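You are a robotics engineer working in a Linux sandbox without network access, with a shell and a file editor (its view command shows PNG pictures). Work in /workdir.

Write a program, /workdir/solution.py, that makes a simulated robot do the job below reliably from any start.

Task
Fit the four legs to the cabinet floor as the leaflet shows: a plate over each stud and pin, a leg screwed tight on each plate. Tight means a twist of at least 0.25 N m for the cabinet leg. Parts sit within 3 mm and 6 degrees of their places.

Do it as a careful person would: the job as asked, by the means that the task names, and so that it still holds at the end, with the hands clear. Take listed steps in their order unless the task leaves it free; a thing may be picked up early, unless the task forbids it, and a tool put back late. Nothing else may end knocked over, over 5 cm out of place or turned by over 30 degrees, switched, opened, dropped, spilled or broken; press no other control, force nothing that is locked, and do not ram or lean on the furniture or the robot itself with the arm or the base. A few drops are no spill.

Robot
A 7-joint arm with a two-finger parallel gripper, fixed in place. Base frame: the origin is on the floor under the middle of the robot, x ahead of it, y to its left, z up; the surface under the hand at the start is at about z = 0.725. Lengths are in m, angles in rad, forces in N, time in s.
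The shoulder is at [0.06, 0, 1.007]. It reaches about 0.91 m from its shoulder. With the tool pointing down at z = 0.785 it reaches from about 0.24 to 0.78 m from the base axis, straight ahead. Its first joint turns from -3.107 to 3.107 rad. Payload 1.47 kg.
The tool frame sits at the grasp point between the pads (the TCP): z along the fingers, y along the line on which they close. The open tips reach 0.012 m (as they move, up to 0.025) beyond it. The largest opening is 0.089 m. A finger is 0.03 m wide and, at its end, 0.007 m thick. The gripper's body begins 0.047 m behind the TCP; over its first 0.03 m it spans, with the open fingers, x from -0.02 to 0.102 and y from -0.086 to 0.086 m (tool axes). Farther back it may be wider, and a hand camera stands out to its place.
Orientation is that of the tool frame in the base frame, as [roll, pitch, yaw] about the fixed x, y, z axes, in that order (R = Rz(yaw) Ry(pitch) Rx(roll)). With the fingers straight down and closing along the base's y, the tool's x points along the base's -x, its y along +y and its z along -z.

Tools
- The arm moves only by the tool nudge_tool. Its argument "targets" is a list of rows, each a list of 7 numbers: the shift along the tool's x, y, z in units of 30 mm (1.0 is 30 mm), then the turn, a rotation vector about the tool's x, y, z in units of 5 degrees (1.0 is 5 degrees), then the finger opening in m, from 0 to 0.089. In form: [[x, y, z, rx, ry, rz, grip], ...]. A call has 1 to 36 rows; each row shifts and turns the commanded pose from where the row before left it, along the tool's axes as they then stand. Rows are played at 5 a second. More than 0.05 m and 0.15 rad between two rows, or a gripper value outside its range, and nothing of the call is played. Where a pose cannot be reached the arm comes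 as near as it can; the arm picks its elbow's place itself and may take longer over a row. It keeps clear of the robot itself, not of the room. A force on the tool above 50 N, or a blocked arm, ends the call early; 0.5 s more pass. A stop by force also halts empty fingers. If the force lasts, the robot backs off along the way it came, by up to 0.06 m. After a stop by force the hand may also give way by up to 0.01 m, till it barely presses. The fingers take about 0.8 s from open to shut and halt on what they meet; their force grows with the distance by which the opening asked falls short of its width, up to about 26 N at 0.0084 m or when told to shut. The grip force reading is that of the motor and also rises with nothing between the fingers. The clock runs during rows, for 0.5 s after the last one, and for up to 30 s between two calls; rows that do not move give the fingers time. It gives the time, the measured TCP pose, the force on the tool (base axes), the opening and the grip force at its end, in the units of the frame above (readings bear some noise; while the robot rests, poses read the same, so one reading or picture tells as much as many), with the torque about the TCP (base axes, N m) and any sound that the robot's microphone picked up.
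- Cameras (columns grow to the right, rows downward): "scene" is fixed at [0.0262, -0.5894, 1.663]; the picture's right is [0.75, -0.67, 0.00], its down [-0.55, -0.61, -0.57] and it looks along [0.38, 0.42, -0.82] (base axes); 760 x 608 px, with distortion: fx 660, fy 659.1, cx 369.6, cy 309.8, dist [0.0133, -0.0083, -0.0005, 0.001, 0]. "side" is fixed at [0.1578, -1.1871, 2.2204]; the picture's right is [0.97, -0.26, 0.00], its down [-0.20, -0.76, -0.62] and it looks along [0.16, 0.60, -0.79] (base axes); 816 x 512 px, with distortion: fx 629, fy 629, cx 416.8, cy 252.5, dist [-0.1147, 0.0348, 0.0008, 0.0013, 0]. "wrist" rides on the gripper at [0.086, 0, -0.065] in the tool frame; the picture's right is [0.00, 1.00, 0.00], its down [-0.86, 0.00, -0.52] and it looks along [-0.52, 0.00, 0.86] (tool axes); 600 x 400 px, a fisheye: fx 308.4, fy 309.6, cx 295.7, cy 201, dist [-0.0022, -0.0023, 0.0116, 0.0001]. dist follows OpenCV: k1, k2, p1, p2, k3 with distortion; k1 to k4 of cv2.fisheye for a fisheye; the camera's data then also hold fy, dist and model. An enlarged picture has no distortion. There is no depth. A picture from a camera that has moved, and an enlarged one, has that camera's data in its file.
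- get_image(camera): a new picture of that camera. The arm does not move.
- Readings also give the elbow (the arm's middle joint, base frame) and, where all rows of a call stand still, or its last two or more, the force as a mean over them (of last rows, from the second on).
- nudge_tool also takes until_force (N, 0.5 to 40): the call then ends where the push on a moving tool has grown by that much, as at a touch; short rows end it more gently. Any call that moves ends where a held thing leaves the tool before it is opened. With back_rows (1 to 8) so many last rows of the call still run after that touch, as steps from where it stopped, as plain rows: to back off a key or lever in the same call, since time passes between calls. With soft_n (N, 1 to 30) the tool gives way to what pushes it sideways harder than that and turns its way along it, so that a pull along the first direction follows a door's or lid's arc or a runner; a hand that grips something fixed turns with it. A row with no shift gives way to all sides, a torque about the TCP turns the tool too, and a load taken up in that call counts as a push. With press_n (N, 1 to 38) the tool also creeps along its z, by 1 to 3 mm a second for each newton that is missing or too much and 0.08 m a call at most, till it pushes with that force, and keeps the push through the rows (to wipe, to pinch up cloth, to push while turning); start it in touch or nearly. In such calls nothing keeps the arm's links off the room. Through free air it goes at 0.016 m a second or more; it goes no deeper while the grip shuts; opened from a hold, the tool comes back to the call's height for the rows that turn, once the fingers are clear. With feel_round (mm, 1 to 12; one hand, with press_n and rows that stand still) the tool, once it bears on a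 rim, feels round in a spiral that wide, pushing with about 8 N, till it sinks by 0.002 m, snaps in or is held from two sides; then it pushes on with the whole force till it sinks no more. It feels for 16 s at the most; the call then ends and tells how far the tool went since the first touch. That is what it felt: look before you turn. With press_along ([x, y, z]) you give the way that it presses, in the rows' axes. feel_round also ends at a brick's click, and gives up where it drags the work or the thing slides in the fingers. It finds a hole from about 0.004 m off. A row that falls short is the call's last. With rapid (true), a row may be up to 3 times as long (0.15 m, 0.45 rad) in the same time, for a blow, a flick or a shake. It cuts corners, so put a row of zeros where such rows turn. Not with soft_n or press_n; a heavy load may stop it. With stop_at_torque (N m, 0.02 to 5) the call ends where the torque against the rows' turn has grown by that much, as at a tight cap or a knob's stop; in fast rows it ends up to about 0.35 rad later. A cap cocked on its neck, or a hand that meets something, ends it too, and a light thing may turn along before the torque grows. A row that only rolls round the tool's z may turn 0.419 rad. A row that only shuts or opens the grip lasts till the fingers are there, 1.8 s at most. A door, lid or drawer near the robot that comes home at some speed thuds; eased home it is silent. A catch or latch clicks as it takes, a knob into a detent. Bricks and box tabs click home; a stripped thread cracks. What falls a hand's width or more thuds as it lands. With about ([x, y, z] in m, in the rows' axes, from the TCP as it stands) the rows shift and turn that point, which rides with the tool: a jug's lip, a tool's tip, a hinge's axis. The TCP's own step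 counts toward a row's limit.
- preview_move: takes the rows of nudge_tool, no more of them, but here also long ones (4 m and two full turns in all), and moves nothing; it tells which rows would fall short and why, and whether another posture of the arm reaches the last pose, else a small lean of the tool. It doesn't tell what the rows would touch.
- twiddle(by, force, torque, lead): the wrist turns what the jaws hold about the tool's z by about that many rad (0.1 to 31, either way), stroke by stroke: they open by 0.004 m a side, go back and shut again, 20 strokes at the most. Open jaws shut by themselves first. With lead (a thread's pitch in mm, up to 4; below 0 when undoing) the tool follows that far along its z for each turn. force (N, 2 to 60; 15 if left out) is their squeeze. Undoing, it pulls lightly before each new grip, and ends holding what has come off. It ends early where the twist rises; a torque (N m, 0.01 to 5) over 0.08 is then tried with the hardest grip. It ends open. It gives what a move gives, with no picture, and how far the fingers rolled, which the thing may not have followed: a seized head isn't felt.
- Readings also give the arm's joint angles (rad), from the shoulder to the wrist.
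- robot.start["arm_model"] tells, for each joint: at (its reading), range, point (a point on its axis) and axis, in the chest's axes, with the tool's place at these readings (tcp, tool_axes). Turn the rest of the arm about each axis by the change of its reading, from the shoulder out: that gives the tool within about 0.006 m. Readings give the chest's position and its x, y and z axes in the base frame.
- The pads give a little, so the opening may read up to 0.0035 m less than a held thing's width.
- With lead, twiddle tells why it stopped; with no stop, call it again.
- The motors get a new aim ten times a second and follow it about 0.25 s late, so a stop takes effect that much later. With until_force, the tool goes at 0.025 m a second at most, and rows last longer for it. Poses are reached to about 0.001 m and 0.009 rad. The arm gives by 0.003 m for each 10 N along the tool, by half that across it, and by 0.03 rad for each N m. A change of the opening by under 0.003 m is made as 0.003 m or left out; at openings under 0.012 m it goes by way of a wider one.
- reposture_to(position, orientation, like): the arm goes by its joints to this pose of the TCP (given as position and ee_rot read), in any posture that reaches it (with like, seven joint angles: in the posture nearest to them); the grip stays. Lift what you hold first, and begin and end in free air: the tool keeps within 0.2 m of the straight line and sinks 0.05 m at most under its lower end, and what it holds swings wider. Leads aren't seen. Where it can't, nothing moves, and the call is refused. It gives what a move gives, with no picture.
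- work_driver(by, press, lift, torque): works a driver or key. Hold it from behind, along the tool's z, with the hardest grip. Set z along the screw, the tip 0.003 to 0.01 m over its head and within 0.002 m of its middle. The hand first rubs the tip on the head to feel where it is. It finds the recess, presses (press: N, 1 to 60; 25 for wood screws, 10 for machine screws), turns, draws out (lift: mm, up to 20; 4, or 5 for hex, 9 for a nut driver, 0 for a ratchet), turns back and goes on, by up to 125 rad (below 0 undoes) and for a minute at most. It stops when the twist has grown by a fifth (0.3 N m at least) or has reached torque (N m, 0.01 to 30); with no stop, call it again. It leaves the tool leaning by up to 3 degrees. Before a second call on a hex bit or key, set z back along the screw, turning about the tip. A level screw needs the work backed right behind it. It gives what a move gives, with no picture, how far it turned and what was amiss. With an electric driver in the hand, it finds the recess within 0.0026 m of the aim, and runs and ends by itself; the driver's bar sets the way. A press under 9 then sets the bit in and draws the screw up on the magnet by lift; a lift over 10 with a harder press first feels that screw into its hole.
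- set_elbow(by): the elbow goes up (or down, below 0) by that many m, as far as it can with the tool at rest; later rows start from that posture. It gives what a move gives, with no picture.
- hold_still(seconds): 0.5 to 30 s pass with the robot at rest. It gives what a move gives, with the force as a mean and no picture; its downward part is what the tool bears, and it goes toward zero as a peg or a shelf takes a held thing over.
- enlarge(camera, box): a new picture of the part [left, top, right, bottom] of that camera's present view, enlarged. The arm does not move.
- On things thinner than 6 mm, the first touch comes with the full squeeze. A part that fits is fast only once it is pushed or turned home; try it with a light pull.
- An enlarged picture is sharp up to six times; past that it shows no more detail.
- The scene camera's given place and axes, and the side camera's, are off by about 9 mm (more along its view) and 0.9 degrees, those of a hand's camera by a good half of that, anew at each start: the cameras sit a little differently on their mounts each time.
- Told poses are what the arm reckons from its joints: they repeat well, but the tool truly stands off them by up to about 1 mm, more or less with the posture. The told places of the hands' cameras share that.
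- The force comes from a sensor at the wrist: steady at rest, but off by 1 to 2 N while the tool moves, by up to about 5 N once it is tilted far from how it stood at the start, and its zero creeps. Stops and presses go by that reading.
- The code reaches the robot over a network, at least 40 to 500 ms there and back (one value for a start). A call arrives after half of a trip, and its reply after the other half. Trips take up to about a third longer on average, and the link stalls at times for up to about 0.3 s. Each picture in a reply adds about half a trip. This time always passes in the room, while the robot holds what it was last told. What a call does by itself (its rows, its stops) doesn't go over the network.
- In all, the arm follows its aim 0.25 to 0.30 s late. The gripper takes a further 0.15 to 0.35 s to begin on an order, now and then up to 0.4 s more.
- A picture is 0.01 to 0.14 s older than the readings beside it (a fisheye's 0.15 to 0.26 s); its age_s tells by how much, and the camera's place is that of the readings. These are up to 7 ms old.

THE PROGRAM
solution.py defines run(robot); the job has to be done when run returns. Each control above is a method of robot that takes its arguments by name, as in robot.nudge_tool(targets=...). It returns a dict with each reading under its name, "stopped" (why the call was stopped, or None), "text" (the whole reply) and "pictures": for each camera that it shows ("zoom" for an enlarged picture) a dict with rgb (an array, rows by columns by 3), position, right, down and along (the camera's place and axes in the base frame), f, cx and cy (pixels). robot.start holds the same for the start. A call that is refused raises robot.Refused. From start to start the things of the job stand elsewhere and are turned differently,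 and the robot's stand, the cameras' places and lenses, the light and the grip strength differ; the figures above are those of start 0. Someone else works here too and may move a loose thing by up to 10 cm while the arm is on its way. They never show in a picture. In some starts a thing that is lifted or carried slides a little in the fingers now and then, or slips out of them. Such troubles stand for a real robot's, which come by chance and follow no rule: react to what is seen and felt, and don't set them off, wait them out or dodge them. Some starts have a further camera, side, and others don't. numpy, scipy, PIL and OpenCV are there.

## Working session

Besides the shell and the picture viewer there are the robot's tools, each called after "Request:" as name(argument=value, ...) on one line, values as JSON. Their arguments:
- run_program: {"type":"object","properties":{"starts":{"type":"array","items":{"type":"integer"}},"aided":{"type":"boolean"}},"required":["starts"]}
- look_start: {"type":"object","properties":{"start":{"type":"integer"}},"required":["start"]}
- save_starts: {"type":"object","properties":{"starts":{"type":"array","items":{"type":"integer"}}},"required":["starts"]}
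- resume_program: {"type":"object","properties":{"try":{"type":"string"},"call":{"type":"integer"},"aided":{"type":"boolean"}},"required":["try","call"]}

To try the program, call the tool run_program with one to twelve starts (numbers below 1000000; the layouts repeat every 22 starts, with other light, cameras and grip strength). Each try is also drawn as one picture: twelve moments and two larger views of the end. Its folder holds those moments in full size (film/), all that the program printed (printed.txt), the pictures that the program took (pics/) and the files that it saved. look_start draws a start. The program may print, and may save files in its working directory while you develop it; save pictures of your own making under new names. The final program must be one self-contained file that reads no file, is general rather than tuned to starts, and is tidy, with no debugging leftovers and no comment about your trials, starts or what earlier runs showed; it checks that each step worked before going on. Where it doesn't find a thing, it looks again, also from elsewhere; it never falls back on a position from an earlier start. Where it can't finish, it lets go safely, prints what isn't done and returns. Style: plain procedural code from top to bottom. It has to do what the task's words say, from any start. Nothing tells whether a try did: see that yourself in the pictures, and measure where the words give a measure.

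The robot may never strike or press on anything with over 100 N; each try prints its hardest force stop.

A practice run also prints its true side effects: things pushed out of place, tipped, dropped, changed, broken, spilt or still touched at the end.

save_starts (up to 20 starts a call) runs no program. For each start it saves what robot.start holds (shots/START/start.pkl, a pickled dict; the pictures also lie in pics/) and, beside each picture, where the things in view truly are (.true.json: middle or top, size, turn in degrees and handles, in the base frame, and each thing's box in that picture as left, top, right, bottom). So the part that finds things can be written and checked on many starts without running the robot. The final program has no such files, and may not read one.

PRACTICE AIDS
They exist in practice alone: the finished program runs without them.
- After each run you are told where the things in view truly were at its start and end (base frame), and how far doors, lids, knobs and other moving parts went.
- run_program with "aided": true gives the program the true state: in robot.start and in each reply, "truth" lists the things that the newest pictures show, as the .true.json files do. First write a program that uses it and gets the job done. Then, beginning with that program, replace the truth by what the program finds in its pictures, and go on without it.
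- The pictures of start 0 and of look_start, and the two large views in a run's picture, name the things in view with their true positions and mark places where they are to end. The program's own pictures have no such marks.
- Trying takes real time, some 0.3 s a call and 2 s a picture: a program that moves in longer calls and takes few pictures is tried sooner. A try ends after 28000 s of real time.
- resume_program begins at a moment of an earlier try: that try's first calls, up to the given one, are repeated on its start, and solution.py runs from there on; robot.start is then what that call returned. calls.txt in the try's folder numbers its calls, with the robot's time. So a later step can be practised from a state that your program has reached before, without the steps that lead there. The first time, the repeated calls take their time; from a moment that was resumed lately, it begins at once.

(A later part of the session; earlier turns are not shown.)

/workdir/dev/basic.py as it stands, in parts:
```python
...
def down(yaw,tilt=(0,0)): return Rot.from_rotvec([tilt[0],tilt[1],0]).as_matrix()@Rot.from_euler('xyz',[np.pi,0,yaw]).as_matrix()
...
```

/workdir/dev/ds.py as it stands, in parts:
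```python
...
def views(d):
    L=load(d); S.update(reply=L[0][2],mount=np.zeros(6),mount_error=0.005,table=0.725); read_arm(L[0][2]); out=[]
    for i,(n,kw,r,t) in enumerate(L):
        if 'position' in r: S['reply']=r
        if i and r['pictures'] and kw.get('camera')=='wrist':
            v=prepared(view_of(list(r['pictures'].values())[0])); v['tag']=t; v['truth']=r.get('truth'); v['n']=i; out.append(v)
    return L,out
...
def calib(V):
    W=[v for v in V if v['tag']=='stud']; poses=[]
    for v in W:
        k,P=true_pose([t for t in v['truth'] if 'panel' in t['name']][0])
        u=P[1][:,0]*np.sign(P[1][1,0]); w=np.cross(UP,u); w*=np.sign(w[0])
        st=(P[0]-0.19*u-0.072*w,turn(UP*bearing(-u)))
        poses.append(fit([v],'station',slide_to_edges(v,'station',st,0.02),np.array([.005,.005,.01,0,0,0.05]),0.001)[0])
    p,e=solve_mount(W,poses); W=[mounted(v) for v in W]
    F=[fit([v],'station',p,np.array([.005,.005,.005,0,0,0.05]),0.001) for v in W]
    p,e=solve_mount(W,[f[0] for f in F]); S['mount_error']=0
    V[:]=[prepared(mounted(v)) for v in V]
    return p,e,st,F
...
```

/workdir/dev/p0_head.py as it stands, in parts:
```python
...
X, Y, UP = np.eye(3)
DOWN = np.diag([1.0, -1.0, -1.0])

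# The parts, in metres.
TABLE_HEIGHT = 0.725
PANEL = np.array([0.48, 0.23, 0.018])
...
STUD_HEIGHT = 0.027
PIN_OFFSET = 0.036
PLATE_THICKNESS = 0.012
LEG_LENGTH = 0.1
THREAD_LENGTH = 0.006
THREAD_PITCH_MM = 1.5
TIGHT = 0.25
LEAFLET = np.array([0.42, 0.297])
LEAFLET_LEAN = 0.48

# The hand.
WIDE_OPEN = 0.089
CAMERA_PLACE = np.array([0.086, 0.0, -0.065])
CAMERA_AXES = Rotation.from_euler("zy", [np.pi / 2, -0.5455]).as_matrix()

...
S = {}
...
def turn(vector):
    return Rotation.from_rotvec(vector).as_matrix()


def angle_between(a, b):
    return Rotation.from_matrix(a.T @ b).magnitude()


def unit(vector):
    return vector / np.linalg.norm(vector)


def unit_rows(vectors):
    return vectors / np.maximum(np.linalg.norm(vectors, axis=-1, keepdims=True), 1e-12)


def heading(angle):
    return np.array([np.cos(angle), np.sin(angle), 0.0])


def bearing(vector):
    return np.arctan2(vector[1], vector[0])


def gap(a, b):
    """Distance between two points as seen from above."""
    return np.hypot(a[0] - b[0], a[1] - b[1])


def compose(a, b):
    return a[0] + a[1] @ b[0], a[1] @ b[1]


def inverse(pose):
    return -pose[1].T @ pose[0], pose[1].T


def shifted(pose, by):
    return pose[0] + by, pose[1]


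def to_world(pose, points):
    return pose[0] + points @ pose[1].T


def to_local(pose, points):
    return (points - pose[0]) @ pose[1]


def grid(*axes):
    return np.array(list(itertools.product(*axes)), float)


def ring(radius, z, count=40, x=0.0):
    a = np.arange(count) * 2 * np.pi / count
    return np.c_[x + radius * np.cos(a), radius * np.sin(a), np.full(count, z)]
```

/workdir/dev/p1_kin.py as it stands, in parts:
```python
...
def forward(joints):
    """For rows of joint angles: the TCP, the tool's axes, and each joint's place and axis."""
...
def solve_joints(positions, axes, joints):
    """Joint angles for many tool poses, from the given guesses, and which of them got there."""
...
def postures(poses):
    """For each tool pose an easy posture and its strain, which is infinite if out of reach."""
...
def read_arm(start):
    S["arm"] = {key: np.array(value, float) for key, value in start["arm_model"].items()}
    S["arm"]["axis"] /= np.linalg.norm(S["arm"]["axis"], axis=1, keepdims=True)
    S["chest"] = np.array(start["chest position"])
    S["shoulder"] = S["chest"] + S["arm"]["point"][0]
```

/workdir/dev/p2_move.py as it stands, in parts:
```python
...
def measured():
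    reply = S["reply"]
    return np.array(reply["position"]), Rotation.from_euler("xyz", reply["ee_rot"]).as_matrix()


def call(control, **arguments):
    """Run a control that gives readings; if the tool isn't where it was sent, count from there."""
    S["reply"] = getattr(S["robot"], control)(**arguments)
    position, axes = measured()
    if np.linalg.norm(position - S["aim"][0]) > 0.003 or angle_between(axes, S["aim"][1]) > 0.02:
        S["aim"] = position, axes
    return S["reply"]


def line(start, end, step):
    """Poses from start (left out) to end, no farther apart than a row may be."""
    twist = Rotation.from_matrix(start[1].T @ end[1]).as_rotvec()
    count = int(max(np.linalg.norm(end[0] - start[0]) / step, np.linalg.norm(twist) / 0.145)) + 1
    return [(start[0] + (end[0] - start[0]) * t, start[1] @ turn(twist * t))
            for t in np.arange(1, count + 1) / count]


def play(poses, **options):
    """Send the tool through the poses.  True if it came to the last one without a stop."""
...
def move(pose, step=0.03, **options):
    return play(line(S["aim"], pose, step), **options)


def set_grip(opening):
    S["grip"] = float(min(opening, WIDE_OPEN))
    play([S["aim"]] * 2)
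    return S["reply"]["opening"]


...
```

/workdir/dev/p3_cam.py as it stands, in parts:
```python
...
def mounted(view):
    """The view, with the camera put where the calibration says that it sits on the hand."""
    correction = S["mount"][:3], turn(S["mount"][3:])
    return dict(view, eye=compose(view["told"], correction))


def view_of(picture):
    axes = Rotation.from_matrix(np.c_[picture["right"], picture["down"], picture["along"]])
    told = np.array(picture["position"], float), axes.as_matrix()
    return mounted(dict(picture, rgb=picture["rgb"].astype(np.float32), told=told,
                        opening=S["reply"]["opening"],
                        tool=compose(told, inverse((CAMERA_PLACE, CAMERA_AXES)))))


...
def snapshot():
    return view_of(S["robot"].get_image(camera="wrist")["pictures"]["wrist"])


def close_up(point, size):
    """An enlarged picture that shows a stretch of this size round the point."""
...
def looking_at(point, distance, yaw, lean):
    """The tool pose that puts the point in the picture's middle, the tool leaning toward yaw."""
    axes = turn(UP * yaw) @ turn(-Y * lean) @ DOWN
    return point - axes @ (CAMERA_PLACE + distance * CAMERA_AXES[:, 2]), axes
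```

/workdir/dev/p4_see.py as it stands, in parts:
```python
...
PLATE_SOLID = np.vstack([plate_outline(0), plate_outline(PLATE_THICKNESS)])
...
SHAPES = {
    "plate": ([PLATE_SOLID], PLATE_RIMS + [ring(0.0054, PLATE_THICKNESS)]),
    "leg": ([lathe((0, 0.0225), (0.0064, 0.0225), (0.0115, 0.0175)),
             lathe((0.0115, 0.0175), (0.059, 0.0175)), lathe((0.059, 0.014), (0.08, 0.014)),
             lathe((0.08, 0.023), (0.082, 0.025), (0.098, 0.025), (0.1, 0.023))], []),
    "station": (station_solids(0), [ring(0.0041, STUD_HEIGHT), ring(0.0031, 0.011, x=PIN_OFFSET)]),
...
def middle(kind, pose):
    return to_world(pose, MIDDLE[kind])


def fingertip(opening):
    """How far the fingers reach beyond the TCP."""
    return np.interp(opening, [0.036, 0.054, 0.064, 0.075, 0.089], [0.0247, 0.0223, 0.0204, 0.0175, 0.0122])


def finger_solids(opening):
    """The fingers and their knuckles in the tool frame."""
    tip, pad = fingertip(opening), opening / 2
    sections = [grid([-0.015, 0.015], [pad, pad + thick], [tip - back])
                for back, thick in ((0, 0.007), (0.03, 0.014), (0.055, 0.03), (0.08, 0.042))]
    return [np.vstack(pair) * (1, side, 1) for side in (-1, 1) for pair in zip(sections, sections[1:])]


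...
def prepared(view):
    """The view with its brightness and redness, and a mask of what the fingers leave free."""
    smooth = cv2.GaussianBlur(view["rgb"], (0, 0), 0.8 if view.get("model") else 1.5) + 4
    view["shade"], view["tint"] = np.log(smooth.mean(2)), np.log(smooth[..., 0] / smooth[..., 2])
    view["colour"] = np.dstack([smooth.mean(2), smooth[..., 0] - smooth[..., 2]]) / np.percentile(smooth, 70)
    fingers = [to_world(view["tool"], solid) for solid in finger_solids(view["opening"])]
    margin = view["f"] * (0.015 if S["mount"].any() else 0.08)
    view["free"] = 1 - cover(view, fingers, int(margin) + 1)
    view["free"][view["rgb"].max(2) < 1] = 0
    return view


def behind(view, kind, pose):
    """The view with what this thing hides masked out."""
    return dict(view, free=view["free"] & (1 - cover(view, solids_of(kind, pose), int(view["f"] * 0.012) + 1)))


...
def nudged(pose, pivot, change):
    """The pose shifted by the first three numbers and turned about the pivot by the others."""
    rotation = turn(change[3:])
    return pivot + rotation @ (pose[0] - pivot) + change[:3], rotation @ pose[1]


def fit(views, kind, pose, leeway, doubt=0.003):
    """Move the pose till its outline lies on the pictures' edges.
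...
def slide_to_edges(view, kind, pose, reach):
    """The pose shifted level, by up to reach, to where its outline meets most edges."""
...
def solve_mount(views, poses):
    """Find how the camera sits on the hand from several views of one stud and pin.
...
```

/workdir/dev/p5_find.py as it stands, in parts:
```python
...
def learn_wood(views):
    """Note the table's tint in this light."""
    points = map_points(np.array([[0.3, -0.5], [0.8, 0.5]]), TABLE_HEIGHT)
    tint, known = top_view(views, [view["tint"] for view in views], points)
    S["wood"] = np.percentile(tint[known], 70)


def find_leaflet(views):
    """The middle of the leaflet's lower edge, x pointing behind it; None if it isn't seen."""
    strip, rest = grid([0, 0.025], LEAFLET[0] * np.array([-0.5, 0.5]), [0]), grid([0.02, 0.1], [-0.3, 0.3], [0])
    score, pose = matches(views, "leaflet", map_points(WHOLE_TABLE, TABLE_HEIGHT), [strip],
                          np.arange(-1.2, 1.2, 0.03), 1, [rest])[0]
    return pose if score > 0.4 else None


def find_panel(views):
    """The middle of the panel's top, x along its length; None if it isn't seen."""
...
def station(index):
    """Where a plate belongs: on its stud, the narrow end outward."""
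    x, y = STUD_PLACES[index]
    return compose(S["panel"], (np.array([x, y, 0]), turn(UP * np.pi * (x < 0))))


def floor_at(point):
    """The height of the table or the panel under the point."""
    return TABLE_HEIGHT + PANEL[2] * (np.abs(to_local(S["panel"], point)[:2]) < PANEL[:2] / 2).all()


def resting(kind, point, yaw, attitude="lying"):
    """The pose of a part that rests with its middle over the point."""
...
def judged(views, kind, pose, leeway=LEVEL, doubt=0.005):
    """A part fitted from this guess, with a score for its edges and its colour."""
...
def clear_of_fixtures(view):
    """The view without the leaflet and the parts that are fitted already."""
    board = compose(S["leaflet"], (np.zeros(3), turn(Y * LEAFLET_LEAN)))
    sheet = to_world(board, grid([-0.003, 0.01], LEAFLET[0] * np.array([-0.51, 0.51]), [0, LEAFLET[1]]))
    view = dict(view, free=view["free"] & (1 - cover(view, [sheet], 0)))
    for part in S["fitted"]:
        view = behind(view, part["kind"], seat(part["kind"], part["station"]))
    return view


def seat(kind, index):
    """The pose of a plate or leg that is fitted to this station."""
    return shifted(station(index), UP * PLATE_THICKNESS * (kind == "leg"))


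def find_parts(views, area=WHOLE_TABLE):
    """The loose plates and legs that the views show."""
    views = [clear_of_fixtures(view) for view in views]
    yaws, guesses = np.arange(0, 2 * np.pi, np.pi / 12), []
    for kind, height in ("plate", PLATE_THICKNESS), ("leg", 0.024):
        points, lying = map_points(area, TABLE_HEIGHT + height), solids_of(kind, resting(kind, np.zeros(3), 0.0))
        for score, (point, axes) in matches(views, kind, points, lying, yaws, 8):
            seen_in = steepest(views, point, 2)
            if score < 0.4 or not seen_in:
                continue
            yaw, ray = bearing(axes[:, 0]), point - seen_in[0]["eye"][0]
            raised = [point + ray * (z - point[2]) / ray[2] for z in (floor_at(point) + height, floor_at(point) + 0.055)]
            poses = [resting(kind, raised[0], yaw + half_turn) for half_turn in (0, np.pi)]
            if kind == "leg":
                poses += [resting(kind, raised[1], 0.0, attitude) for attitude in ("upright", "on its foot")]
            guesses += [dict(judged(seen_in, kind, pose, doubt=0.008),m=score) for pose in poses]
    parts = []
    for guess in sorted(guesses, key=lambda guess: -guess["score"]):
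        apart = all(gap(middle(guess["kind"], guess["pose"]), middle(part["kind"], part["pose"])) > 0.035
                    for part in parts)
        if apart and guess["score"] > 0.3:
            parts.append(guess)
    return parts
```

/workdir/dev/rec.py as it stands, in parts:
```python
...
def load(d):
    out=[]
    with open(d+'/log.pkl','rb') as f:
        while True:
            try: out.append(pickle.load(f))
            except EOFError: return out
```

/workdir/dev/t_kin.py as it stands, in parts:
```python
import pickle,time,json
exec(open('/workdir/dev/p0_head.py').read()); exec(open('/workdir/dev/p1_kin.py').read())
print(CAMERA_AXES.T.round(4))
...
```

```bash
cd /workdir/dev; python3 - <<'E'
from ds import *
L=load('/workdir/runs/005_start0')
for i,(n,kw,r,t) in enumerate(L):
    if n=='twiddle' or r['stopped']:
        print(i,n,{k:v for k,v in kw.items() if k!='targets'},r['time_s'],r['position'],r['wrist_force'],r['wrist_torque'],'STOP',r['stopped']); print('    ',[l for l in r['text'].split('\n') if not l.startswith(('time_s','position','ee_rot','wrist_','opening','grip_f','joint a','elbow','chest'))],[k for k in r if k not in L[1][2]])
L4=load('/workdir/runs/004_start0'); print({r['stopped'] for n,kw,r,t in L4})
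print(S.keys()); read_arm(L[0][2]); r=L[3][2]; print(forward(np.array([r['joint angles']]))[2][0], r['position'])
E
tail -c 1500 /workdir/runs/005_start0/printed.txt
```

```text
10 nudge_tool {'until_force': 8} 30.2 [0.4084, 0.2001, 0.7672] [0.1, 0.4, 0.1] [-0.02, 0.02, 0.0] STOP stopped in row 32: the force on the tool changed by as much as was asked; the commanded pose now lies on the row's line, as far along as the tool got
     ["joints allow a turn about the tool's z of: [1.745, -5.934]", "stopped in row 32: the force on the tool changed by as much as was asked; the commanded pose now lies on the row's line, as far along as the tool got"] ["joints allow a turn about the tool's z of", 'stopped in row 32']
30 nudge_tool {'until_force': 3} 70.2 [0.4179, 0.338, 0.8227] [0.0, 0.1, 0.8] [0.0, 0.03, 0.0] STOP stopped in row 32: the force on the tool changed by as much as was asked; the commanded pose now lies on the row's line, as far along as the tool got
     ["joints allow a turn about the tool's z of: [4.712, -2.443]", "stopped in row 32: the force on the tool changed by as much as was asked; the commanded pose now lies on the row's line, as far along as the tool got"] ["joints allow a turn about the tool's z of", 'stopped in row 32']
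48 nudge_tool {'until_force': 6} 101.6 [0.4078, 0.2007, 0.8574] [-0.4, 0.0, 0.1] [-0.01, 0.02, 0.0] STOP stopped in row 15: the force on the tool changed by as much as was asked; the commanded pose now lies on the row's line, as far along as the tool got
     ["joints allow a turn about the tool's z of: [2.967, -3.665]", "stopped in row 15: the force on the tool changed by as much as was asked; the commanded pose now lies on the row's line, as far along as the tool got"] ["joints allow a turn about the tool's z of", 'stopped in row 15']
54 twiddle {'by': 31, 'force': 25, 'torque': 0.4, 'lead': 1.5} 186.7 [0.4026, 0.1915, 0.8538] [-0.2, 0.7, 0.0] [-0.1, -0.04, 0.0] STOP None
     ['mean force: [-0.32, 0.68, -0.11]', 'fingers rolled: 18.326', 'strokes: 7'] ['mean force', 'fingers rolled', 'strokes']
56 twiddle {'by': 31, 'force': 25, 'torque': 0.4, 'lead': 1.5} 237.1 [0.4024, 0.1914, 0.8533] [-0.2, 0.5, -0.2] [-0.06, -0.03, 0.0] STOP the twist at the wrist rose to the torque asked for
     ['mean force: [-0.27, 0.5, -0.16]', 'fingers rolled: 6.929', 'strokes: 5', 'stopped: the twist at the wrist rose to the torque asked for'] ['mean force', 'fingers rolled', 'strokes']
58 twiddle {'by': 31, 'force': 25, 'torque': 0.4, 'lead': 1.5} 251.1 [0.4024, 0.1913, 0.8536] [0.1, 0.3, -0.2] [-0.03, 0.02, 0.01] STOP the twist at the wrist rose to the torque asked for
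     ['mean force: [-0.05, 0.33, -0.1]', 'fingers rolled: 0.0', 'strokes: 2', 'stopped: the twist at the wrist rose to the torque asked for'] ['mean force', 'fingers rolled', 'strokes']
60 twiddle {'by': 31, 'force': 25, 'torque': 0.4, 'lead': 1.5} 265.1 [0.4021, 0.1918, 0.8538] [0.0, 0.3, -0.1] [-0.04, -0.02, -0.01] STOP the twist at the wrist rose to the torque asked for
     ['mean force: [0.05, 0.6, -0.09]', 'fingers rolled: 0.0', 'strokes: 2', 'stopped: the twist at the wrist rose to the torque asked for'] ['mean force', 'fingers rolled', 'strokes']
{None, 'the jaws are shut, and hold nothing', "stopped in row 32: the force on the tool changed by as much as was asked; the commanded pose now lies on the row's line, as far along as the tool got", "stopped in row 9: the force on the tool changed by as much as was asked; the commanded pose now lies on the row's line, as far along as the tool got", 'stopped in row 2: the held thing left the tool; the commanded pose is now the measured one', 'stopped in row 5: it sank and bears again, or is held from two sides; the commanded pose is now the measured one'}
dict_keys([])
[[ 0.0601 -0.0002  1.007 ]
 [ 0.0601 -0.0002  1.007 ]
 [ 0.174   0.1351  1.2406]
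 [ 0.2091  0.1589  1.2096]
 [ 0.4396  0.3139  0.9949]
 [ 0.4396  0.3139  0.9949]
 [ 0.5053  0.3527  0.8981]] [0.5057, 0.353, 0.7486]
ed for'] (86.0s)
  #57 enlarge{'camera': 'scene', 'box': [204, 170, 270, 235]}  (1.9s)
{'name': 'cabinet leg', 'centre': [0.403, 0.191, 0.805], 'size': [0.05, 0.05, 0.1], 'yaw': 98.0, 'tilt': 0, 'foot_top_z': [0.755, 0.855]}
  #58 twiddle{'by': 31, 'force': 25, 'torque': 0.4, 'lead': 1.5} t=251.1 p=[0.4024, 0.1913, 0.8536] e=[3.141, 0.003, 1.354] F=[0.1, 0.3, -0.2] T=[-0.03, 0.02, 0.01] o=0.0733 g=0.1 q=[0.37, -0.08, 0.14, 2.48, 0.01, 0.74, -0.85] stop=the twist at the wrist rose to the torque asked for ['mean force: [-0.05, 0.33, -0.1]', 'fingers rolled: 0.0', 'strokes: 2', 'stopped: the twist at the wrist rose to the torque asked for'] (30.0s)
  #59 enlarge{'camera': 'scene', 'box': [204, 170, 270, 235]}  (1.7s)
{'name': 'cabinet leg', 'centre': [0.402, 0.191, 0.805], 'size': [0.05, 0.05, 0.1], 'yaw': 92.0, 'tilt': 0, 'foot_top_z': [0.755, 0.855]}
  #60 twiddle{'by': 31, 'force': 25, 'torque': 0.4, 'lead': 1.5} t=265.1 p=[0.4021, 0.1918, 0.8538] e=[3.141, 0.003, 1.353] F=[0.0, 0.3, -0.1] T=[-0.04, -0.02, -0.01] o=0.0733 g=0.0 q=[0.37, -0.08, 0.14, 2.48, 0.01, 0.74, -0.85] stop=the twist at the wrist rose to the torque asked for ['mean force: [0.05, 0.6, -0.09]', 'fingers rolled: 0.0', 'strokes: 2', 'stopped: the twist at the wrist rose to the torque asked for'] (27.4s)
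  #61 enlarge{'camera': 'scene', 'box': [204, 170, 270, 235]}  (1.9s)
{'name': 'cabinet leg', 'centre': [0.402, 0.191, 0.805], 'size': [0.05, 0.05, 0.1], 'yaw': 92.0, 'tilt': 0, 'foot_top_z': [0.755, 0.855]}
```

```bash
cd /workdir; sed -i 's/dict(judged(seen_in, kind, pose, doubt=0.008),m=score)/judged(seen_in, kind, pose, doubt=0.008)/' dev/p5_find.py
cat > dev/p6_plan.py <<'E'

# ---------------------------------------------------------------- keeping clear

def outside(*excesses):
    """Distance from a solid, given how far the points lie beyond each of its bounds."""
    excesses = np.array(excesses)
    return np.sqrt(np.sum(np.maximum(excesses, 0) ** 2, 0)) + np.minimum(excesses.max(0), 0)


def distance_to(kind, pose, points):
    x, y, z = to_local(pose, points).T

    def rod(radius, low, high, place=0.0):
        return outside(np.hypot(x - place, y) - radius, low - z, z - high)

    if kind == "plate":
        along = np.clip(x / 0.042 - 0.15, 0, 1)
        return rod(0.027 - 0.011 * along, 0, PLATE_THICKNESS, 0.042 * along)
    if kind == "leg":
        return np.min([rod(0.0225, 0, 0.01), rod(0.0175, 0, 0.08), rod(0.025, 0.08, LEG_LENGTH)], 0)
    if kind == "station":
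        return np.minimum(rod(0.006, 0, STUD_HEIGHT), rod(0.005, 0, 0.011, PIN_OFFSET))
    if kind == "panel":
        return outside(np.abs(x) - PANEL[0] / 2, np.abs(y) - PANEL[1] / 2, z)
    before = z * np.sin(LEAFLET_LEAN) - x * np.cos(LEAFLET_LEAN)
    return outside(before, np.abs(y) - LEAFLET[0] / 2, z - LEAFLET[1] * np.cos(LEAFLET_LEAN)) - 0.008


def clearance(points, without=None):
    """How far each point is from the table, the wall and the known things but one."""
    flat = points.reshape(-1, 3)
    room = flat[:, 2] - TABLE_HEIGHT
    if "leaflet" in S:
        room = np.min([room, S["leaflet"][0][0] + WALL_BEHIND_LEAFLET - flat[:, 0],
                       distance_to("leaflet", S["leaflet"], flat), distance_to("panel", S["panel"], flat)], 0)
        things = [("station", station(index)) for index in range(4)]
        things += [(kind, seat(kind, index)) for kind, index in S["fitted"]]
        things += [(part["kind"], part["pose"]) for part in S["loose"] if part is not without]
        for kind, pose in things:
            near = np.abs(flat - middle(kind, pose)).max(1) < 0.14
            room[near] = np.minimum(room[near], distance_to(kind, pose, flat[near]))
    return room.reshape(points.shape[:-1])


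def hand_balls(opening):
    """The hand as rows of x, y, z and the room needed round that point, in the tool frame."""
    balls = [(x, side * (opening / 2 + out), fingertip(opening) - back, 0.0015 + 0.08 * back)
             for back in (0, 0.008, 0.016, 0.026, 0.04, 0.055, 0.07) for side in (-1, 1)
             for x in np.linspace(-0.015, 0.015, 5)
             for out in (0, np.interp(back, *FINGER_THICKNESS))]
    balls += [(0, y, -0.068, 0.028) for y in (-0.045, -0.02, 0.02, 0.045)]
    balls += [(0, y, -0.105, 0.045) for y in (-0.02, 0.02)] + [(0, 0, z, 0.055) for z in (-0.15, -0.2, -0.25)]
    balls += [(0.086, 0, -0.068, 0.031), (0.055, 0, -0.09, 0.02), (-0.05, 0, -0.115, 0.037)]
    return np.array(balls)


def part_points(kind):
    if kind == "plate":
        return PLATE_SOLID[::2]
    return np.vstack([ring(radius, z, 12) for z, radius in
                      ((0, 0.0225), (0, 0.01), (0.02, 0.018), (0.04, 0.018), (0.06, 0.018), (0.08, 0.025), (0.1, 0.025))])


def spare_room(poses, balls, without=None):
    """For each pose the least room left round the balls that ride on it."""
    points = np.array([to_world(pose, balls[:, :3]) for pose in poses])
    return (clearance(points, without) - balls[:, 3]).min(1)


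def arm_room(joints):
    """For each posture the least room left round the forearm and the wrist."""
    places = forward(joints)[2]
    elbow, wrist, flange = places[:, 3:4], places[:, 5:6], places[:, 6:7]
    share = np.linspace(0, 1, 6)[:, None]
    points = np.concatenate([elbow + (wrist - elbow) * share, wrist + (flange - wrist) * share[1:3]], 1)
    return clearance(points).min(1) - 0.07


def route(goal, goal_joints):
    """The lowest clear way to the goal: up, across and down.  None if there is none."""
    start, joints = S["aim"], np.array(S["reply"]["joint angles"])
    balls = hand_balls(S["reply"]["opening"])
    if S["held"]:
        points = to_world(S["held"]["pose"], part_points(S["held"]["kind"]))
        balls = np.vstack([balls, np.c_[points, np.full(len(points), 0.002)]])
    wanted = min(0.012, spare_room([goal], balls)[0] - 0.002)
    count = int(max(np.linalg.norm(goal[0] - start[0]) / 0.03, np.abs(goal_joints - joints).sum() / 0.25)) + 2
    shares = np.linspace(0, 1, count)[:, None]
    guesses = joints + (goal_joints - joints) * shares
    turns = [start[1], *forward(guesses)[1][1:-1], goal[1]]
    for lift, inward in sorted(itertools.product(np.arange(-0.02, 0.26, 0.02), (0, 0.08, 0.16)), key=sum):
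        ends = np.array([start[0], goal[0]])
        if lift >= 0:
            ends[:, 2] = ends[:, 2].max() + lift
        across = ends[0] + (ends[1] - ends[0]) * shares
        across[:, :2] -= inward * np.sin(np.pi * shares) * unit_rows(across[:, :2] - S["shoulder"][:2])
        corners = [*zip(across, turns), goal]
        way = [line(before, after, 0.015) for before, after in zip(corners, corners[1:])]
        if spare_room(sum(way, []), balls).min() < wanted:
            continue
        found, reached = solve_joints(across, np.array(turns), guesses)
        if reached[1:-1].all() and np.abs(np.diff(found, axis=0)).max() < 0.6 and arm_room(found[1:]).min() > 0:
            return smoothed([start] + corners, 0.03 if S["held"] else 0.045)
    return None


def smoothed(corners, step):
    """Rows through the corners, leaving out those that add nothing."""
    poses = [corners[0]]
    for corner in corners[1:]:
        if np.linalg.norm(corner[0] - poses[-1][0]) > 1e-5 or angle_between(corner[1], poses[-1][1]) > 1e-4:
            poses += line(poses[-1], corner, step)
    return poses[1:]


def travel(goal, joints=None):
    """Move through free air to the goal, arriving in a posture like the given one."""
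    if joints is None:
        joints = postures([goal])[0][0]
    joints, reached = solve_joints(goal[0][None], goal[1][None], joints[None])
    way = route(goal, joints[0]) if reached[0] else None
    if way is None:
        raise Mishap("there is no clear way")
    if not play(way):
        raise Mishap("the arm didn't get there")
    if abs(S["reply"]["joint angles"][2] - joints[0, 2]) > 0.4:
        call("set_elbow", by=0.2)


# ---------------------------------------------------------------- choosing grasps and places

PAD_DEPTH = 0.011
HOVER = 0.09


def plate_grasps(pose):
    """Ways to take a plate, as (its pose, the tool's pose on it, width, cost, fit to mount with)."""
    for swivel, tilt, flip in itertools.product((0, -10, 10, 180, 170, 190, 90, 270), (0, 20, 35, 50), (0, 180)):
        lengthwise = swivel in (90, 270)
        width, centre = (0.085, 0.0155) if lengthwise else (0.054, 0.0)
        if tilt == 0 and flip:
            continue
        lean = np.radians(tilt)
        axes = turn(UP * np.radians(swivel + 180)) @ turn(-Y * lean) @ DOWN @ turn(UP * np.radians(flip))
        side = -np.sign(axes[2, 0]) if tilt else 0.0
        place = centre * X - axes @ (side * 0.015 * min(1, tilt / 45), 0, fingertip(width))
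        place[2] = 0.0025 + fingertip(width) * np.cos(lean) + 0.015 * np.sin(lean)
        cost = 0.02 * abs((swivel + 45) % 90 - 45) + 0.015 * tilt + 0.3 * bool(flip) + 1.5 * lengthwise
        yield pose, (place, axes), width, cost, tilt == 0 and abs(swivel) <= 10


def leg_grasps(pose):
    """Ways to take a leg: by its foot, from above or aslant, and by its body."""
    axis = pose[1][:, 2]
    under = unit(np.cross(np.cross(axis, -UP), axis)) if abs(axis[2]) < 0.95 else pose[1][:, 0]
    upright = np.c_[under, np.cross(axis, under), axis]
    holds = [(0.0835, 90, 0.05, 0)] + [(0.089, slant, 0.05, abs(slant - 45) / 30) for slant in (30, 37, 45, 55)]
    holds += [(0.04, slant, 0.035, 0.8 + abs(slant) / 60) for slant in (-45, -25, 0, 25, 45)]
    for (along, slant, width, cost), roll, flip, shallow in itertools.product(
            holds, np.arange(0, 360, 15), (0, 180), (0, 0.009)):
        if slant == 90 and (flip or shallow):
            continue
        rolled = pose[0], upright @ turn(UP * np.radians(roll))
        axes = turn(Y * np.radians(slant + 90)) @ turn(UP * np.radians(flip))
        world = rolled[1] @ axes
        if world[2, 2] < -0.45 and abs(world[2, 1]) < 0.55:
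            place = along * UP - (PAD_DEPTH + shallow) * axes[:, 2]
            yield (rolled, (place, axes), width,
                   cost + 2 * abs(world[2, 1]) + 0.6 * bool(flip) + 100 * shallow, slant == 90)


def usable_grasps(part, without):
    """The grasps of a part that are clear and within reach, best first."""
    options = list((plate_grasps if part["kind"] == "plate" else leg_grasps)(part["pose"]))
    grasps = []
    for width in {option[2] for option in options}:
        left = [option for option in options if option[2] == width]
        room = spare_room([compose(*option[:2]) for option in left], hand_balls(width), without)
        left = [option for option, spare in zip(left, room) if spare > 0]
        for play_room, extra in (0.024, 0.0), (0.014, 0.3), (0.008, 0.8):
            opening = min(width + play_room, WIDE_OPEN)
            if not left:
                break
            tools = [compose(*option[:2]) for option in left]
            room = np.min([spare_room([shifted(tool, UP * up) for tool in tools], hand_balls(opening), without)
                           for up in (0, 0.02, 0.05, HOVER)], 0)
            grasps += [dict(pose=pose, hold=hold, tool=tool, width=width, opening=opening, mounts=mounts,
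                            cost=cost + extra + 100 * max(0, 0.005 - spare) * (part["kind"] == "leg"))
                       for (pose, hold, _, cost, mounts), tool, spare in zip(left, tools, room) if spare > 0]
            left = [option for option, spare in zip(left, room) if spare <= 0]
    return within_reach(grasps, HOVER)


def within_reach(options, rise):
    """The options whose tool pose the arm can take and rise from, with their postures, best first."""
    if not options:
        return []
    joints, strain = postures([option["tool"] for option in options])
    positions, axes = (np.array(column) for column in zip(*(option["tool"] for option in options)))
    good = np.isfinite(strain) & solve_joints(positions + UP * rise, axes, joints)[1] & (arm_room(joints) > 0)
    effort = 0.06 * np.abs(joints - S["reply"]["joint angles"]).sum(1)
    options = [dict(option, joints=joints[i], cost=option["cost"] + strain[i] + effort[i])
               for i, option in enumerate(options) if good[i]]
    return sorted(options, key=lambda option: option["cost"])


def free_spots(part, without):
    """Places on the table or the panel with room for the part, the nearest first."""
    here = middle(part["kind"], part["pose"])
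    spots = np.vstack([here, here + grid(*[np.arange(-0.45, 0.46, 0.03)] * 2, [0])])
    reach = np.linalg.norm(spots[:, :2] - S["shoulder"][:2], axis=1)
    on_table = np.array([cv2.pointPolygonTest(S["table top"], spot[:2].tolist(), True) > -0.005 for spot in spots])
    edge = (np.abs(to_local(S["panel"], spots)[:, :2]) - PANEL[:2] / 2).max(1)
    spots = spots[on_table & (reach > 0.3) & (reach < 0.66) & (np.abs(edge) > 0.05)]
    spots[:, 2] = [floor_at(spot) + 0.045 for spot in spots]
    spots = spots[clearance(spots, without) > 0.0445]
    return spots[np.argsort([gap(spot, here) for spot in spots])]


def places_for(part, grasp, attitude, without):
    """Ways to set the part down out of this grasp, best first."""
    kind, here = part["kind"], middle(part["kind"], part["pose"])
    spots = free_spots(part, without)
    spots = np.vstack([spots[:6], spots[6:66:4], spots[66::12]])
    options = [dict(pose=pose, tool=compose(pose, grasp["hold"]), cost=5 * gap(spot, here))
               for spot in spots for yaw in np.arange(0, 2 * np.pi, np.pi / 6)
               for pose in [resting(kind, spot, yaw, attitude)]]
    options = [option for option in options if option["tool"][1][2, 2] < -0.45]
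    if not options:
        return []
    body = np.c_[part_points(kind), np.full(len(part_points(kind)), 0.012)]
    tools = [option["tool"] for option in options]
    room = np.min([spare_room([shifted(option["pose"], UP * 0.014) for option in options], body, without),
                   spare_room([shifted(tool, UP * 0.003) for tool in tools], hand_balls(grasp["width"] + 0.02), without)
                   - 0.003], 0)
    return within_reach([option for option, spare in zip(options, room) if spare > 0], 0.06)


def stations_for(part, grasp):
    """The open stations at which this grasp can mount the part, best first."""
    kind = part["kind"]
    spins = [0.0] if kind == "plate" else np.arange(0, 2 * np.pi, np.pi / 4)
    options = [dict(station=index, pose=pose, tool=compose(pose, grasp["hold"]),
                    cost=5 * gap(pose[0], part["pose"][0]))
               for index in open_stations(kind) for spin in spins
               for pose in [compose(seat(kind, index), (np.zeros(3), turn(UP * spin)))]]
    views = [dict(option, tool=side_view(option["tool"])) for option in options]
    balls = hand_balls(grasp["width"])
    clear = [option for option, view in zip(options, views)
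             if spare_room([view["tool"]], balls, part)[0] > 0.005 and within_reach([view], 0.02)]
    return within_reach(clear, 0.06)


def side_view(tool):
    """From a tool pose at a station, the pose beside it from which the camera looks down on the stud."""
    return shifted(tool, UP * 0.045 - 0.058 * tool[1][:, 0])


def open_stations(kind):
    return [index for index in range(4) if (kind, index) not in S["fitted"]]


def plan_for(part, aims, without):
    """A grasp of the part and where to take it: to a station, or else where it can be got there from."""
    grasps = usable_grasps(part, without)
    for rank, aim in enumerate(aims):
        if aim == "station":
            suited = [grasp for grasp in grasps if grasp["mounts"]]
        else:
            suited = [grasp for grasp in grasps if (resting(part["kind"], X, 0, aim)[1] @ grasp["hold"][1])[2, 2] < -0.45]
        for grasp in suited[:3]:
            places = stations_for(part, grasp) if aim == "station" else places_for(part, grasp, aim, without)
            for place in places[:3] + places[3:40:6]:
                if aim == "station" or plan_for(dict(part, pose=place["pose"]), aims[:rank], without):
                    return grasp, dict(place, aim=aim)
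    return None
E
python3 - <<'E'
p='/workdir/dev/p0_head.py'; s=open(p).read()
s=s.replace('LEAFLET_LEAN = 0.48\n','LEAFLET_LEAN = 0.48\nWALL_BEHIND_LEAFLET = 0.23\n')
s=s.replace('WIDE_OPEN = 0.089\n','WIDE_OPEN = 0.089\nFINGER_THICKNESS = (0, 0.03, 0.055, 0.08), (0.007, 0.014, 0.03, 0.042)\n')
s=s.replace('S = {}\n','''S = {}


class Mishap(Exception):
    """A step didn't work out; the robot has to get clear and look again."""
''')
open(p,'w').write(s)
p='/workdir/dev/p4_see.py'; s=open(p).read()
s=s.replace('in ((0, 0.007), (0.03, 0.014), (0.055, 0.03), (0.08, 0.042))]','in zip(*FINGER_THICKNESS)]')
open(p,'w').write(s)
p='/workdir/dev/p5_find.py'; s=open(p).read()
s=s.replace('''    for part in S["fitted"]:
        view = behind(view, part["kind"], seat(part["kind"], part["station"]))''','''    for kind, index in S["fitted"]:
        view = behind(view, kind, seat(kind, index))''')
open(p,'w').write(s)
E
python3 - <<'E'
import json,glob
for s in range(20):
    T={}
    for f in glob.glob(f'/workdir/shots/{s}/**/*.true.json',recursive=True):
        for t in json.load(open(f)): T[(t['name'],tuple(t['centre']))]=t
    print(s,len(T),[(t['centre'][:2],t['yaw']) for t in T.values() if t['name']=='leaflet'],end='; ')
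E
```

```text
Traceback (most recent call last):
  File "<stdin>", line 5, in <module>
TypeError: string indices must be integers, not 'str'
```

```bash
cd /workdir; ls shots/0 shots/0/pics; head -c 300 shots/0/pics/*scene*.true.json; cat > dev/p7_task.py <<'E'

# ---------------------------------------------------------------- looking round

SURVEYS = [[(0.52, 0.47, swing) for swing in (0.8, 0.27, -0.27, -0.8)],
           [(0.38, 0.4, swing) for swing in (-0.9, -0.3, 0.3, 0.9)],
           [(0.68, 0.42, swing) for swing in (0.75, 0.45, -0.45, -0.75)]]


def survey_views(stops):
    views = []
    for reach, distance, swing in stops:
        spot = np.r_[S["shoulder"][:2], TABLE_HEIGHT] + reach * heading(swing)
        try:
            travel(looking_at(spot, distance, swing, 0.545))
        except Mishap:
            continue
        views.append(snapshot())
    return views


def missing(kind):
    return len(open_stations(kind)) - sum(part["kind"] == kind for part in S["loose"])


def survey(views=None):
    """Find the panel, the leaflet and the loose parts, looking from more places till all are seen."""
    seen = []
    for stops in SURVEYS:
        seen += views or survey_views(stops)
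        views = None
        if seen and find_fixtures(seen):
            parts = find_parts(seen)
            S["loose"] = [part for kind in KINDS for part in
                          [part for part in parts if part["kind"] == kind][:len(open_stations(kind))]]
            note_table_top()
            if not any(map(missing, KINDS)) and all(part["score"] > 0.45 for part in S["loose"]):
                return


def find_fixtures(views):
    if "wood" not in S:
        learn_wood(views)
    panel, leaflet = find_panel(views), find_leaflet(views)
    if panel is None or leaflet is None:
        return False
    S.update(panel=panel, leaflet=leaflet)
    return True


def note_table_top():
    """Keep the stretch between the things as they were first found: it is surely table."""
    if "table top" not in S:
        points = [middle(part["kind"], part["pose"]) for part in S["loose"] if part["score"] > 0.45]
        points += list(to_world(S["panel"], SHAPES["panel"][1][0]))
        S["table top"] = cv2.convexHull(np.float32(points)[:, :2].copy())


def see_station(view, guess, reach):
    """The bare stud and pin near the guess; None if they aren't there."""
    pose, found = fit([view], "station", slide_to_edges(view, "station", guess, reach),
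                      LEVEL * (1, 1, 1, 1, 1, 0.25) + 0.5 * reach * np.r_[UP, 0, 0, 0] * (not S["mount"].any()), 0.001)
    return pose if found > 0.45 else None


def calibrate(index):
    """Look at one stud and pin from several sides to learn how the camera sits on the hand."""
    guess = station(index)
    outward = bearing(guess[0] - S["shoulder"])
    views, poses = [], []
    for distance, yaw, lean, aside in ((0.25, 0, 0.4, 0), (0.19, 0, 0, 0.07), (0.19, 0, 0, -0.07),
                                       (0.19, -1.9, 0, 0), (0.19, -0.6, 0.35, 0), (0.19, 1.9, 0, 0)):
        spot = middle("station", guess)
        tool = looking_at(spot, distance, outward + yaw, lean)
        travel(shifted(tool, aside * tool[1][:, 1]))
        view = close_up(spot, 0.11)
        pose = see_station(view, guess, 0.025)
        if pose is not None:
            views.append(view)
            poses.append(pose)
    if len(views) < 5:
        return False
    for _ in range(2):
        pose, misfit = solve_mount(views, poses)
        views = [mounted(view) for view in views]
        poses = [fit([view], "station", pose, LEVEL + 0.005 * np.r_[UP, 0, 0, 0], 0.001)[0] for view in views]
    if misfit > 0.001:
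        S["mount"] = np.zeros(6)
    return misfit <= 0.001


def get_to_know_the_table():
    """Find everything and calibrate the camera.  False if that fails."""
    for stops in SURVEYS + SURVEYS:
        views = survey_views(stops)
        if not views or not find_fixtures(views):
            continue
        S["loose"] = find_parts(views)
        for index in sorted(range(4), key=lambda index: abs(gap(station(index)[0], S["shoulder"]) - 0.45))[:2]:
            try:
                if calibrate(index):
                    survey([mounted(view) for view in views])
                    return True
            except Mishap:
                get_clear()
    return False


# ---------------------------------------------------------------- taking and setting down

def lower(pose, force, step=0.002):
    """Go slowly to the pose, stopping at a touch.  Gives the height that is left."""
    move(pose, step, until_force=force)
    return measured()[0][2] - pose[0][2]


def rise(height):
    return move(shifted(S["aim"], UP * height))


def let_go(opening):
    S["held"] = None
    set_grip(opening)


def look_at_part(part):
    """The part as it lies now, seen from where the hand hovers; None if it has been moved."""
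    view = clear_of_fixtures(snapshot())
    seen = judged([view], part["kind"], part["pose"], doubt=0.006)
    near = gap(middle(part["kind"], seen["pose"]), middle(part["kind"], part["pose"])) < 0.012
    return seen if near and seen["score"] > 0.45 else None


def take(part, grasp):
    """Hover over the part, look once more, grip it and lift it."""
    S["grip"] = grasp["opening"]
    travel(shifted(grasp["tool"], UP * HOVER), grasp["joints"])
    seen = look_at_part(part)
    if seen is None:
        raise Mishap(f"a {part['kind']} isn't where it was")
    pose = compose(compose(seen["pose"], inverse(part["pose"])), grasp["pose"])
    if abs(pose[1][2, 2]) > 0.95 and part["kind"] == "leg":
        pose = seen["pose"][0], grasp["pose"][1]
    tool = compose(pose, grasp["hold"])
    move(shifted(tool, UP * 0.06))
    lower(shifted(tool, UP * 0.012), 7, 0.005)
    if abs(lower(steered(tool, 0.012), 7, 0.003)) > 0.003:
        raise Mishap("the fingers met something")
    if abs(set_grip(0) - grasp["width"]) > 0.004:
        let_go(grasp["opening"])
        raise Mishap(f"the fingers missed the {part['kind']}")
    S["loose"] = [other for other in S["loose"] if other is not part]
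    S["held"] = dict(kind=part["kind"], pose=compose(inverse(measured()), pose), width=grasp["width"])
    rise(0.06)


def steered(tool, height):
    """What to command for the tool to arrive at this pose, judging by how it stands this high over it."""
    position, axes = measured()
    lag = (S["aim"][0] - position) * (1, 1, 0)
    return tool[0] + np.clip(lag, -0.002, 0.002), S["aim"][1] @ axes.T @ tool[1]


def look_in_hand():
    """Measure how the held part sits between the fingers.  Gives the tool's exact pose."""
    kind, last = S["held"]["kind"], S["held"]["pose"]
    view = close_up(to_world(measured(), middle(kind, last)), 0.13)
    local = dict(view, eye=compose(inverse(view["tool"]), view["eye"]))
    leeway = np.array([0.01, 0.001, 0.01, 0.05, 0.3, 0.1])
    pose, found = fit([local], kind, last, leeway, 0.002)
    if found < 0.6:
        slides = grid((-0.008, 0, 0.008), [0], (-0.006, 0, 0.006), [0], (-0.3, -0.15, 0, 0.15, 0.3), [0])
        pose, found = max((fit([local], kind, nudged(last, PAD_DEPTH * UP, slide), leeway, 0.004) for slide in slides),
                          key=lambda result: result[1])
    if found > 0.45:
        S["held"]["pose"] = pose
    return view["tool"] if found > 0.45 else None


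def tool_for(pose):
    """The tool pose that brings the held part to this pose; a leg may be rolled as it comes."""
    held = S["held"]["pose"]
    if S["held"]["kind"] == "leg":
        now = S["aim"][1] @ held[1]
        pose = pose[0], Rotation.align_vectors(pose[1][:, 2], now[:, 2])[0].as_matrix() @ now
    return compose(pose, inverse(held))


def set_down(place, opening):
    """Carry the held part to a free place and leave it there."""
    kind = S["held"]["kind"]
    travel(shifted(place["tool"], UP * 0.06), place["joints"])
    look_in_hand()
    tool = tool_for(place["pose"])
    move(shifted(tool, UP * 0.06))
    lower(shifted(tool, UP * 0.006), 6, 0.005)
    if not 0.001 < lower(shifted(tool, -UP * 0.005), 3, 0.001) < 0.01:
        raise Mishap(f"the {kind} didn't meet the table where it should")
    let_go(opening)
    S["loose"].append(dict(kind=kind, pose=place["pose"], score=1.0))
    rise(HOVER)


# ---------------------------------------------------------------- mounting

def see_seat(kind, index):
    """Where exactly the held part belongs at this station; None if the station isn't there."""
    guess = station(index)
    view = close_up(middle("station", guess), 0.12)
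    view = behind(view, kind, compose(view["tool"], S["held"]["pose"]))
    if kind == "plate":
        pose = see_station(view, guess, 0.014)
    else:
        plate = judged([view], "plate", slide_to_edges(view, "plate", guess, 0.014), doubt=0.002)
        pose, found = fit([view], "stud", plate["pose"], LEVEL * (0.1, 0.1, 0, 0, 0, 0), 0.0008)
        pose = pose if plate["score"] > 0.4 and found > 0.4 else None
    if pose is None:
        return None
    S["panel"] = shifted(S["panel"], pose[0] - guess[0])
    return shifted(pose, UP * PLATE_THICKNESS * (kind == "leg"))


def centre_over(pose, height):
    """Bring the held part to this height over the pose, till the readings show it centred."""
    tool = tool_for(pose)
    command = tool
    for drop in 0.003, 0.002, 0.001, 0.0005, 0.0:
        move(shifted(command, UP * (height + drop)), 0.01)
        now = compose(measured(), S["held"]["pose"])
        wanted = compose(tool, S["held"]["pose"])
        error = np.r_[(wanted[0] - now[0]) * (1, 1, 0), Rotation.from_matrix(wanted[1] @ now[1].T).as_rotvec()]
        if np.linalg.norm(error[:3]) < 0.0003 and np.linalg.norm(error[3:]) < 0.012:
            break
        command = nudged(command, pose[0], 0.8 * error)
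    return command


def slip_on(place):
    """Put the held part over the stud and lower it as far as it goes.  True if it went on."""
    kind, index = S["held"]["kind"], place["station"]
    stud = STUD_HEIGHT - PLATE_THICKNESS * (kind == "leg")
    rest = THREAD_LENGTH * (kind == "leg")
    travel(side_view(place["tool"]), place["joints"])
    for miss in (0, 0), (0, 0), (1, 0), (-1, 0), (0, 1), (0, -1):
        pose = see_seat(kind, index)
        if pose is None:
            raise Mishap("the stud isn't where it was")
        pose = shifted(pose, 0.001 * np.r_[miss, 0])
        move(shifted(tool_for(pose), UP * (stud + 0.018)))
        if look_in_hand() is None or not sits_well():
            return False
        move(shifted(tool_for(pose), UP * (stud + 0.012)))
        command = centre_over(pose, stud + 0.003)
        left = lower(shifted(command, UP * (rest - 0.004)), 7, 0.001) - 0.004
        if abs(left) < 0.0025:
            return True
        move(shifted(command, UP * (stud + 0.018)), 0.005)
        if look_in_hand() is None:
            return False
        move(side_view(tool_for(pose)))
    return False


def sits_well():
    """Whether the held part can be mounted as it sits; a leg has to lie on the wrist's axis."""
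    place, axes = S["held"]["pose"]
    if S["held"]["kind"] == "plate":
        return axes[2, 2] < -0.95 and 0.016 < place[2] < 0.034
    foot = place + LEG_LENGTH * axes[:, 2]
    return max(np.hypot(*place[:2]), np.hypot(*foot[:2])) < 0.002 and foot[2] < 0.008


def is_seated(kind, index):
    """Look whether the part sits right down in its place."""
    guess = seat(kind, index)
    view = close_up(middle(kind, guess), 0.16)
    if kind == "leg":
        seen = judged([view], kind, guess, ANY_WAY * (1, 1, 1, 0, 0, 0), 0.003)
        return seen["score"] > 0.35 and gap(seen["pose"][0], guess[0]) < 0.01 and seen["pose"][0][2] < guess[0][2] + 0.0025
    seen = judged([view], kind, guess, ANY_WAY, 0.002)
    stud, found = fit([view], "stud", seen["pose"], LEVEL * (0.1, 0.1, 0, 0, 0, 0), 0.001)
    return (seen["score"] > 0.4 and found > 0.4 and gap(stud[0], seen["pose"][0]) < 0.0015
            and abs(seen["pose"][0][2] - guess[0][2]) < 0.0025 and angle_between(seen["pose"][1], guess[1]) < 0.07)


def screw_tight():
    """Turn the leg in the fingers down its thread.  True if the twist rose to the torque twice running."""
    S["held"], stops = None, 0
    for _ in range(6):
        reply = call("twiddle", by=31, force=25, torque=TORQUE, lead=THREAD_PITCH_MM)
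        S["aim"], S["grip"] = measured(), reply["opening"]
        stops = stops + 1 if "rose to the torque" in (reply["stopped"] or "") else 0
        if stops == 2:
            return True
    return False


def mount(place, opening):
    """Fit the held part to its station and check that it sits."""
    kind, index = S["held"]["kind"], place["station"]
    if not slip_on(place):
        raise Mishap(f"the {kind} didn't go over the stud")
    tight = kind == "plate" or screw_tight()
    let_go(max(opening, S["grip"]))
    rise(0.05)
    move(shifted(S["aim"], -0.035 * S["aim"][1][:, 0] * (kind == "leg")))
    if not (tight and is_seated(kind, index)):
        raise Mishap(f"the {kind} doesn't sit right")
    S["fitted"].append((kind, index))
    print(f"{kind} {4 - len(open_stations(kind))} of 4 is fitted")


# ---------------------------------------------------------------- the job

def next_move(kind):
    """The part to handle now, with its grasp and its destination."""
    def urgency(part):
        standing = kind == "leg" and part["pose"][1][2, 2] > 0.9
        return -standing, min(gap(middle(kind, part["pose"]), station(index)[0]) for index in range(4))

    aims = ("station", "lying") if kind == "plate" else ("station", "upright", "lying")
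    for part in sorted((part for part in S["loose"] if part["kind"] == kind), key=urgency):
        plan = plan_for(part, aims, part)
        if plan:
            return part, *plan
    raise Mishap(f"no {kind} can be seen and taken")


def put_back():
    """Leave the held part on a free place."""
    held = S["held"]
    part = dict(kind=held["kind"], pose=compose(measured(), held["pose"]))
    standing = held["kind"] == "leg" and part["pose"][1][2, 2] > 0.7
    pose = held["pose"]
    if held["kind"] == "leg" and not standing:
        under = unit(np.cross(np.cross(pose[1][:, 2], UP), pose[1][:, 2]))
        pose = pose[0], np.c_[under, np.cross(pose[1][:, 2], under), pose[1][:, 2]]
    grasp = dict(hold=inverse(pose), width=held["width"])
    for place in places_for(part, grasp, "upright" if standing else "lying", None)[:60:15]:
        try:
            return set_down(place, held["width"] + 0.02)
        except Mishap:
            if not S["held"]:
                return
            rise(0.06)
    lower(shifted(S["aim"], -UP * 0.2), 4, 0.003)
    let_go(held["width"] + 0.02)


def get_clear():
    """Free the hand and lift it off the work."""
    for _ in range(3):
        try:
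            if S["held"]:
                rise(0.03)
                put_back()
            rise(np.clip(TABLE_HEIGHT + 0.2 - S["aim"][0][2], 0.0, 0.15))
            set_grip(WIDE_OPEN)
            return
        except Mishap:
            continue


def work():
    """Fit all plates, then all legs; after a mishap get clear, look round and go on."""
    mishaps = 0
    for _ in range(80):
        kind = next((kind for kind in KINDS if open_stations(kind)), None)
        if kind is None or mishaps > 25:
            return
        try:
            part, grasp, place = next_move(kind)
            take(part, grasp)
            if place["aim"] == "station":
                mount(place, grasp["width"] + 0.02)
            else:
                set_down(place, grasp["width"] + 0.02)
        except Mishap as mishap:
            print(f"{mishap}; looking again")
            mishaps += 1
            get_clear()
            survey()


def run(robot):
    S.clear()
    S.update(robot=robot, reply=robot.start, grip=WIDE_OPEN, mount=np.zeros(6), held=None, loose=[], fitted=[])
    S["aim"] = measured()
    read_arm(robot.start)
    if get_to_know_the_table():
        work()
    get_clear()
    for kind in KINDS:
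        if open_stations(kind):
            print(f"Not done: {len(open_stations(kind))} of the 4 {kind}s aren't fitted.")
E
python3 - <<'E'
p='/workdir/dev/p0_head.py'; s=open(p).read()
s=s.replace('TIGHT = 0.25\n','TORQUE = 0.4\n').replace('# The parts, in metres.\n','# The parts, in metres and newton metres.\nKINDS = ("plate", "leg")\n')
open(p,'w').write(s)
p='/workdir/dev/p2_move.py'; s=open(p).read()
s=s.replace('''        S["aim"] = position, axes
    return S["reply"]
''','''        S["aim"] = position, axes
    if S["held"] and ("left the tool" in (S["reply"]["stopped"] or "")
                      or S["reply"]["opening"] < S["held"]["width"] - 0.025):
        kind, S["held"], S["aim"] = S["held"]["kind"], None, (position, axes)
        raise Mishap(f"a {kind} slipped out of the fingers")
    return S["reply"]
''')
open(p,'w').write(s)
p='/workdir/dev/p3_cam.py'; s=open(p).read()
s=s.replace('''    return mounted(dict(picture, rgb=picture["rgb"].astype(np.float32), told=told,
                        opening=S["reply"]["opening"],
                        tool=compose(told, inverse((CAMERA_PLACE, CAMERA_AXES)))))''','''    view = dict(picture, told=told, tool=compose(told, inverse((CAMERA_PLACE, CAMERA_AXES))))
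    return prepared(mounted(view))''')
open(p,'w').write(s)
p='/workdir/dev/p4_see.py'; s=open(p).read()
s=s.replace('cv2.GaussianBlur(view["rgb"], (0, 0)','cv2.GaussianBlur(np.float32(view["rgb"]), (0, 0)').replace('finger_solids(view["opening"])','finger_solids(S["reply"]["opening"])')
open(p,'w').write(s)
p='/workdir/dev/ds.py'; s=open(p).read()
s=s.replace("v=prepared(view_of(list(r['pictures'].values())[0]))","v=view_of(list(r['pictures'].values())[0])").replace("prepared(mounted(v))","mounted(v)")
open(p,'w').write(s)
E
```

```text
shots/0:
pics
start.pkl

shots/0/pics:
000_scene.json
000_scene.png
000_scene.true.json
000_side.json
000_side.png
000_side.true.json
000_wrist.json
000_wrist.png
000_wrist.true.json
{"time_s": 0.0, "things": [{"name": "cabinet floor panel", "centre": [0.48, 0.01, 0.747], "size": [0.48, 0.23, 0.045], "yaw": -90.0, "tilt": 0, "foot_top_z": [0.725, 0.77], "box": [211, 161, 485, 396]}, {"name": "leg plate", "centre": [0.651, 0.293, 0.731], "size": [0.085, 0.054, 0.012], "yaw": -1.0
```

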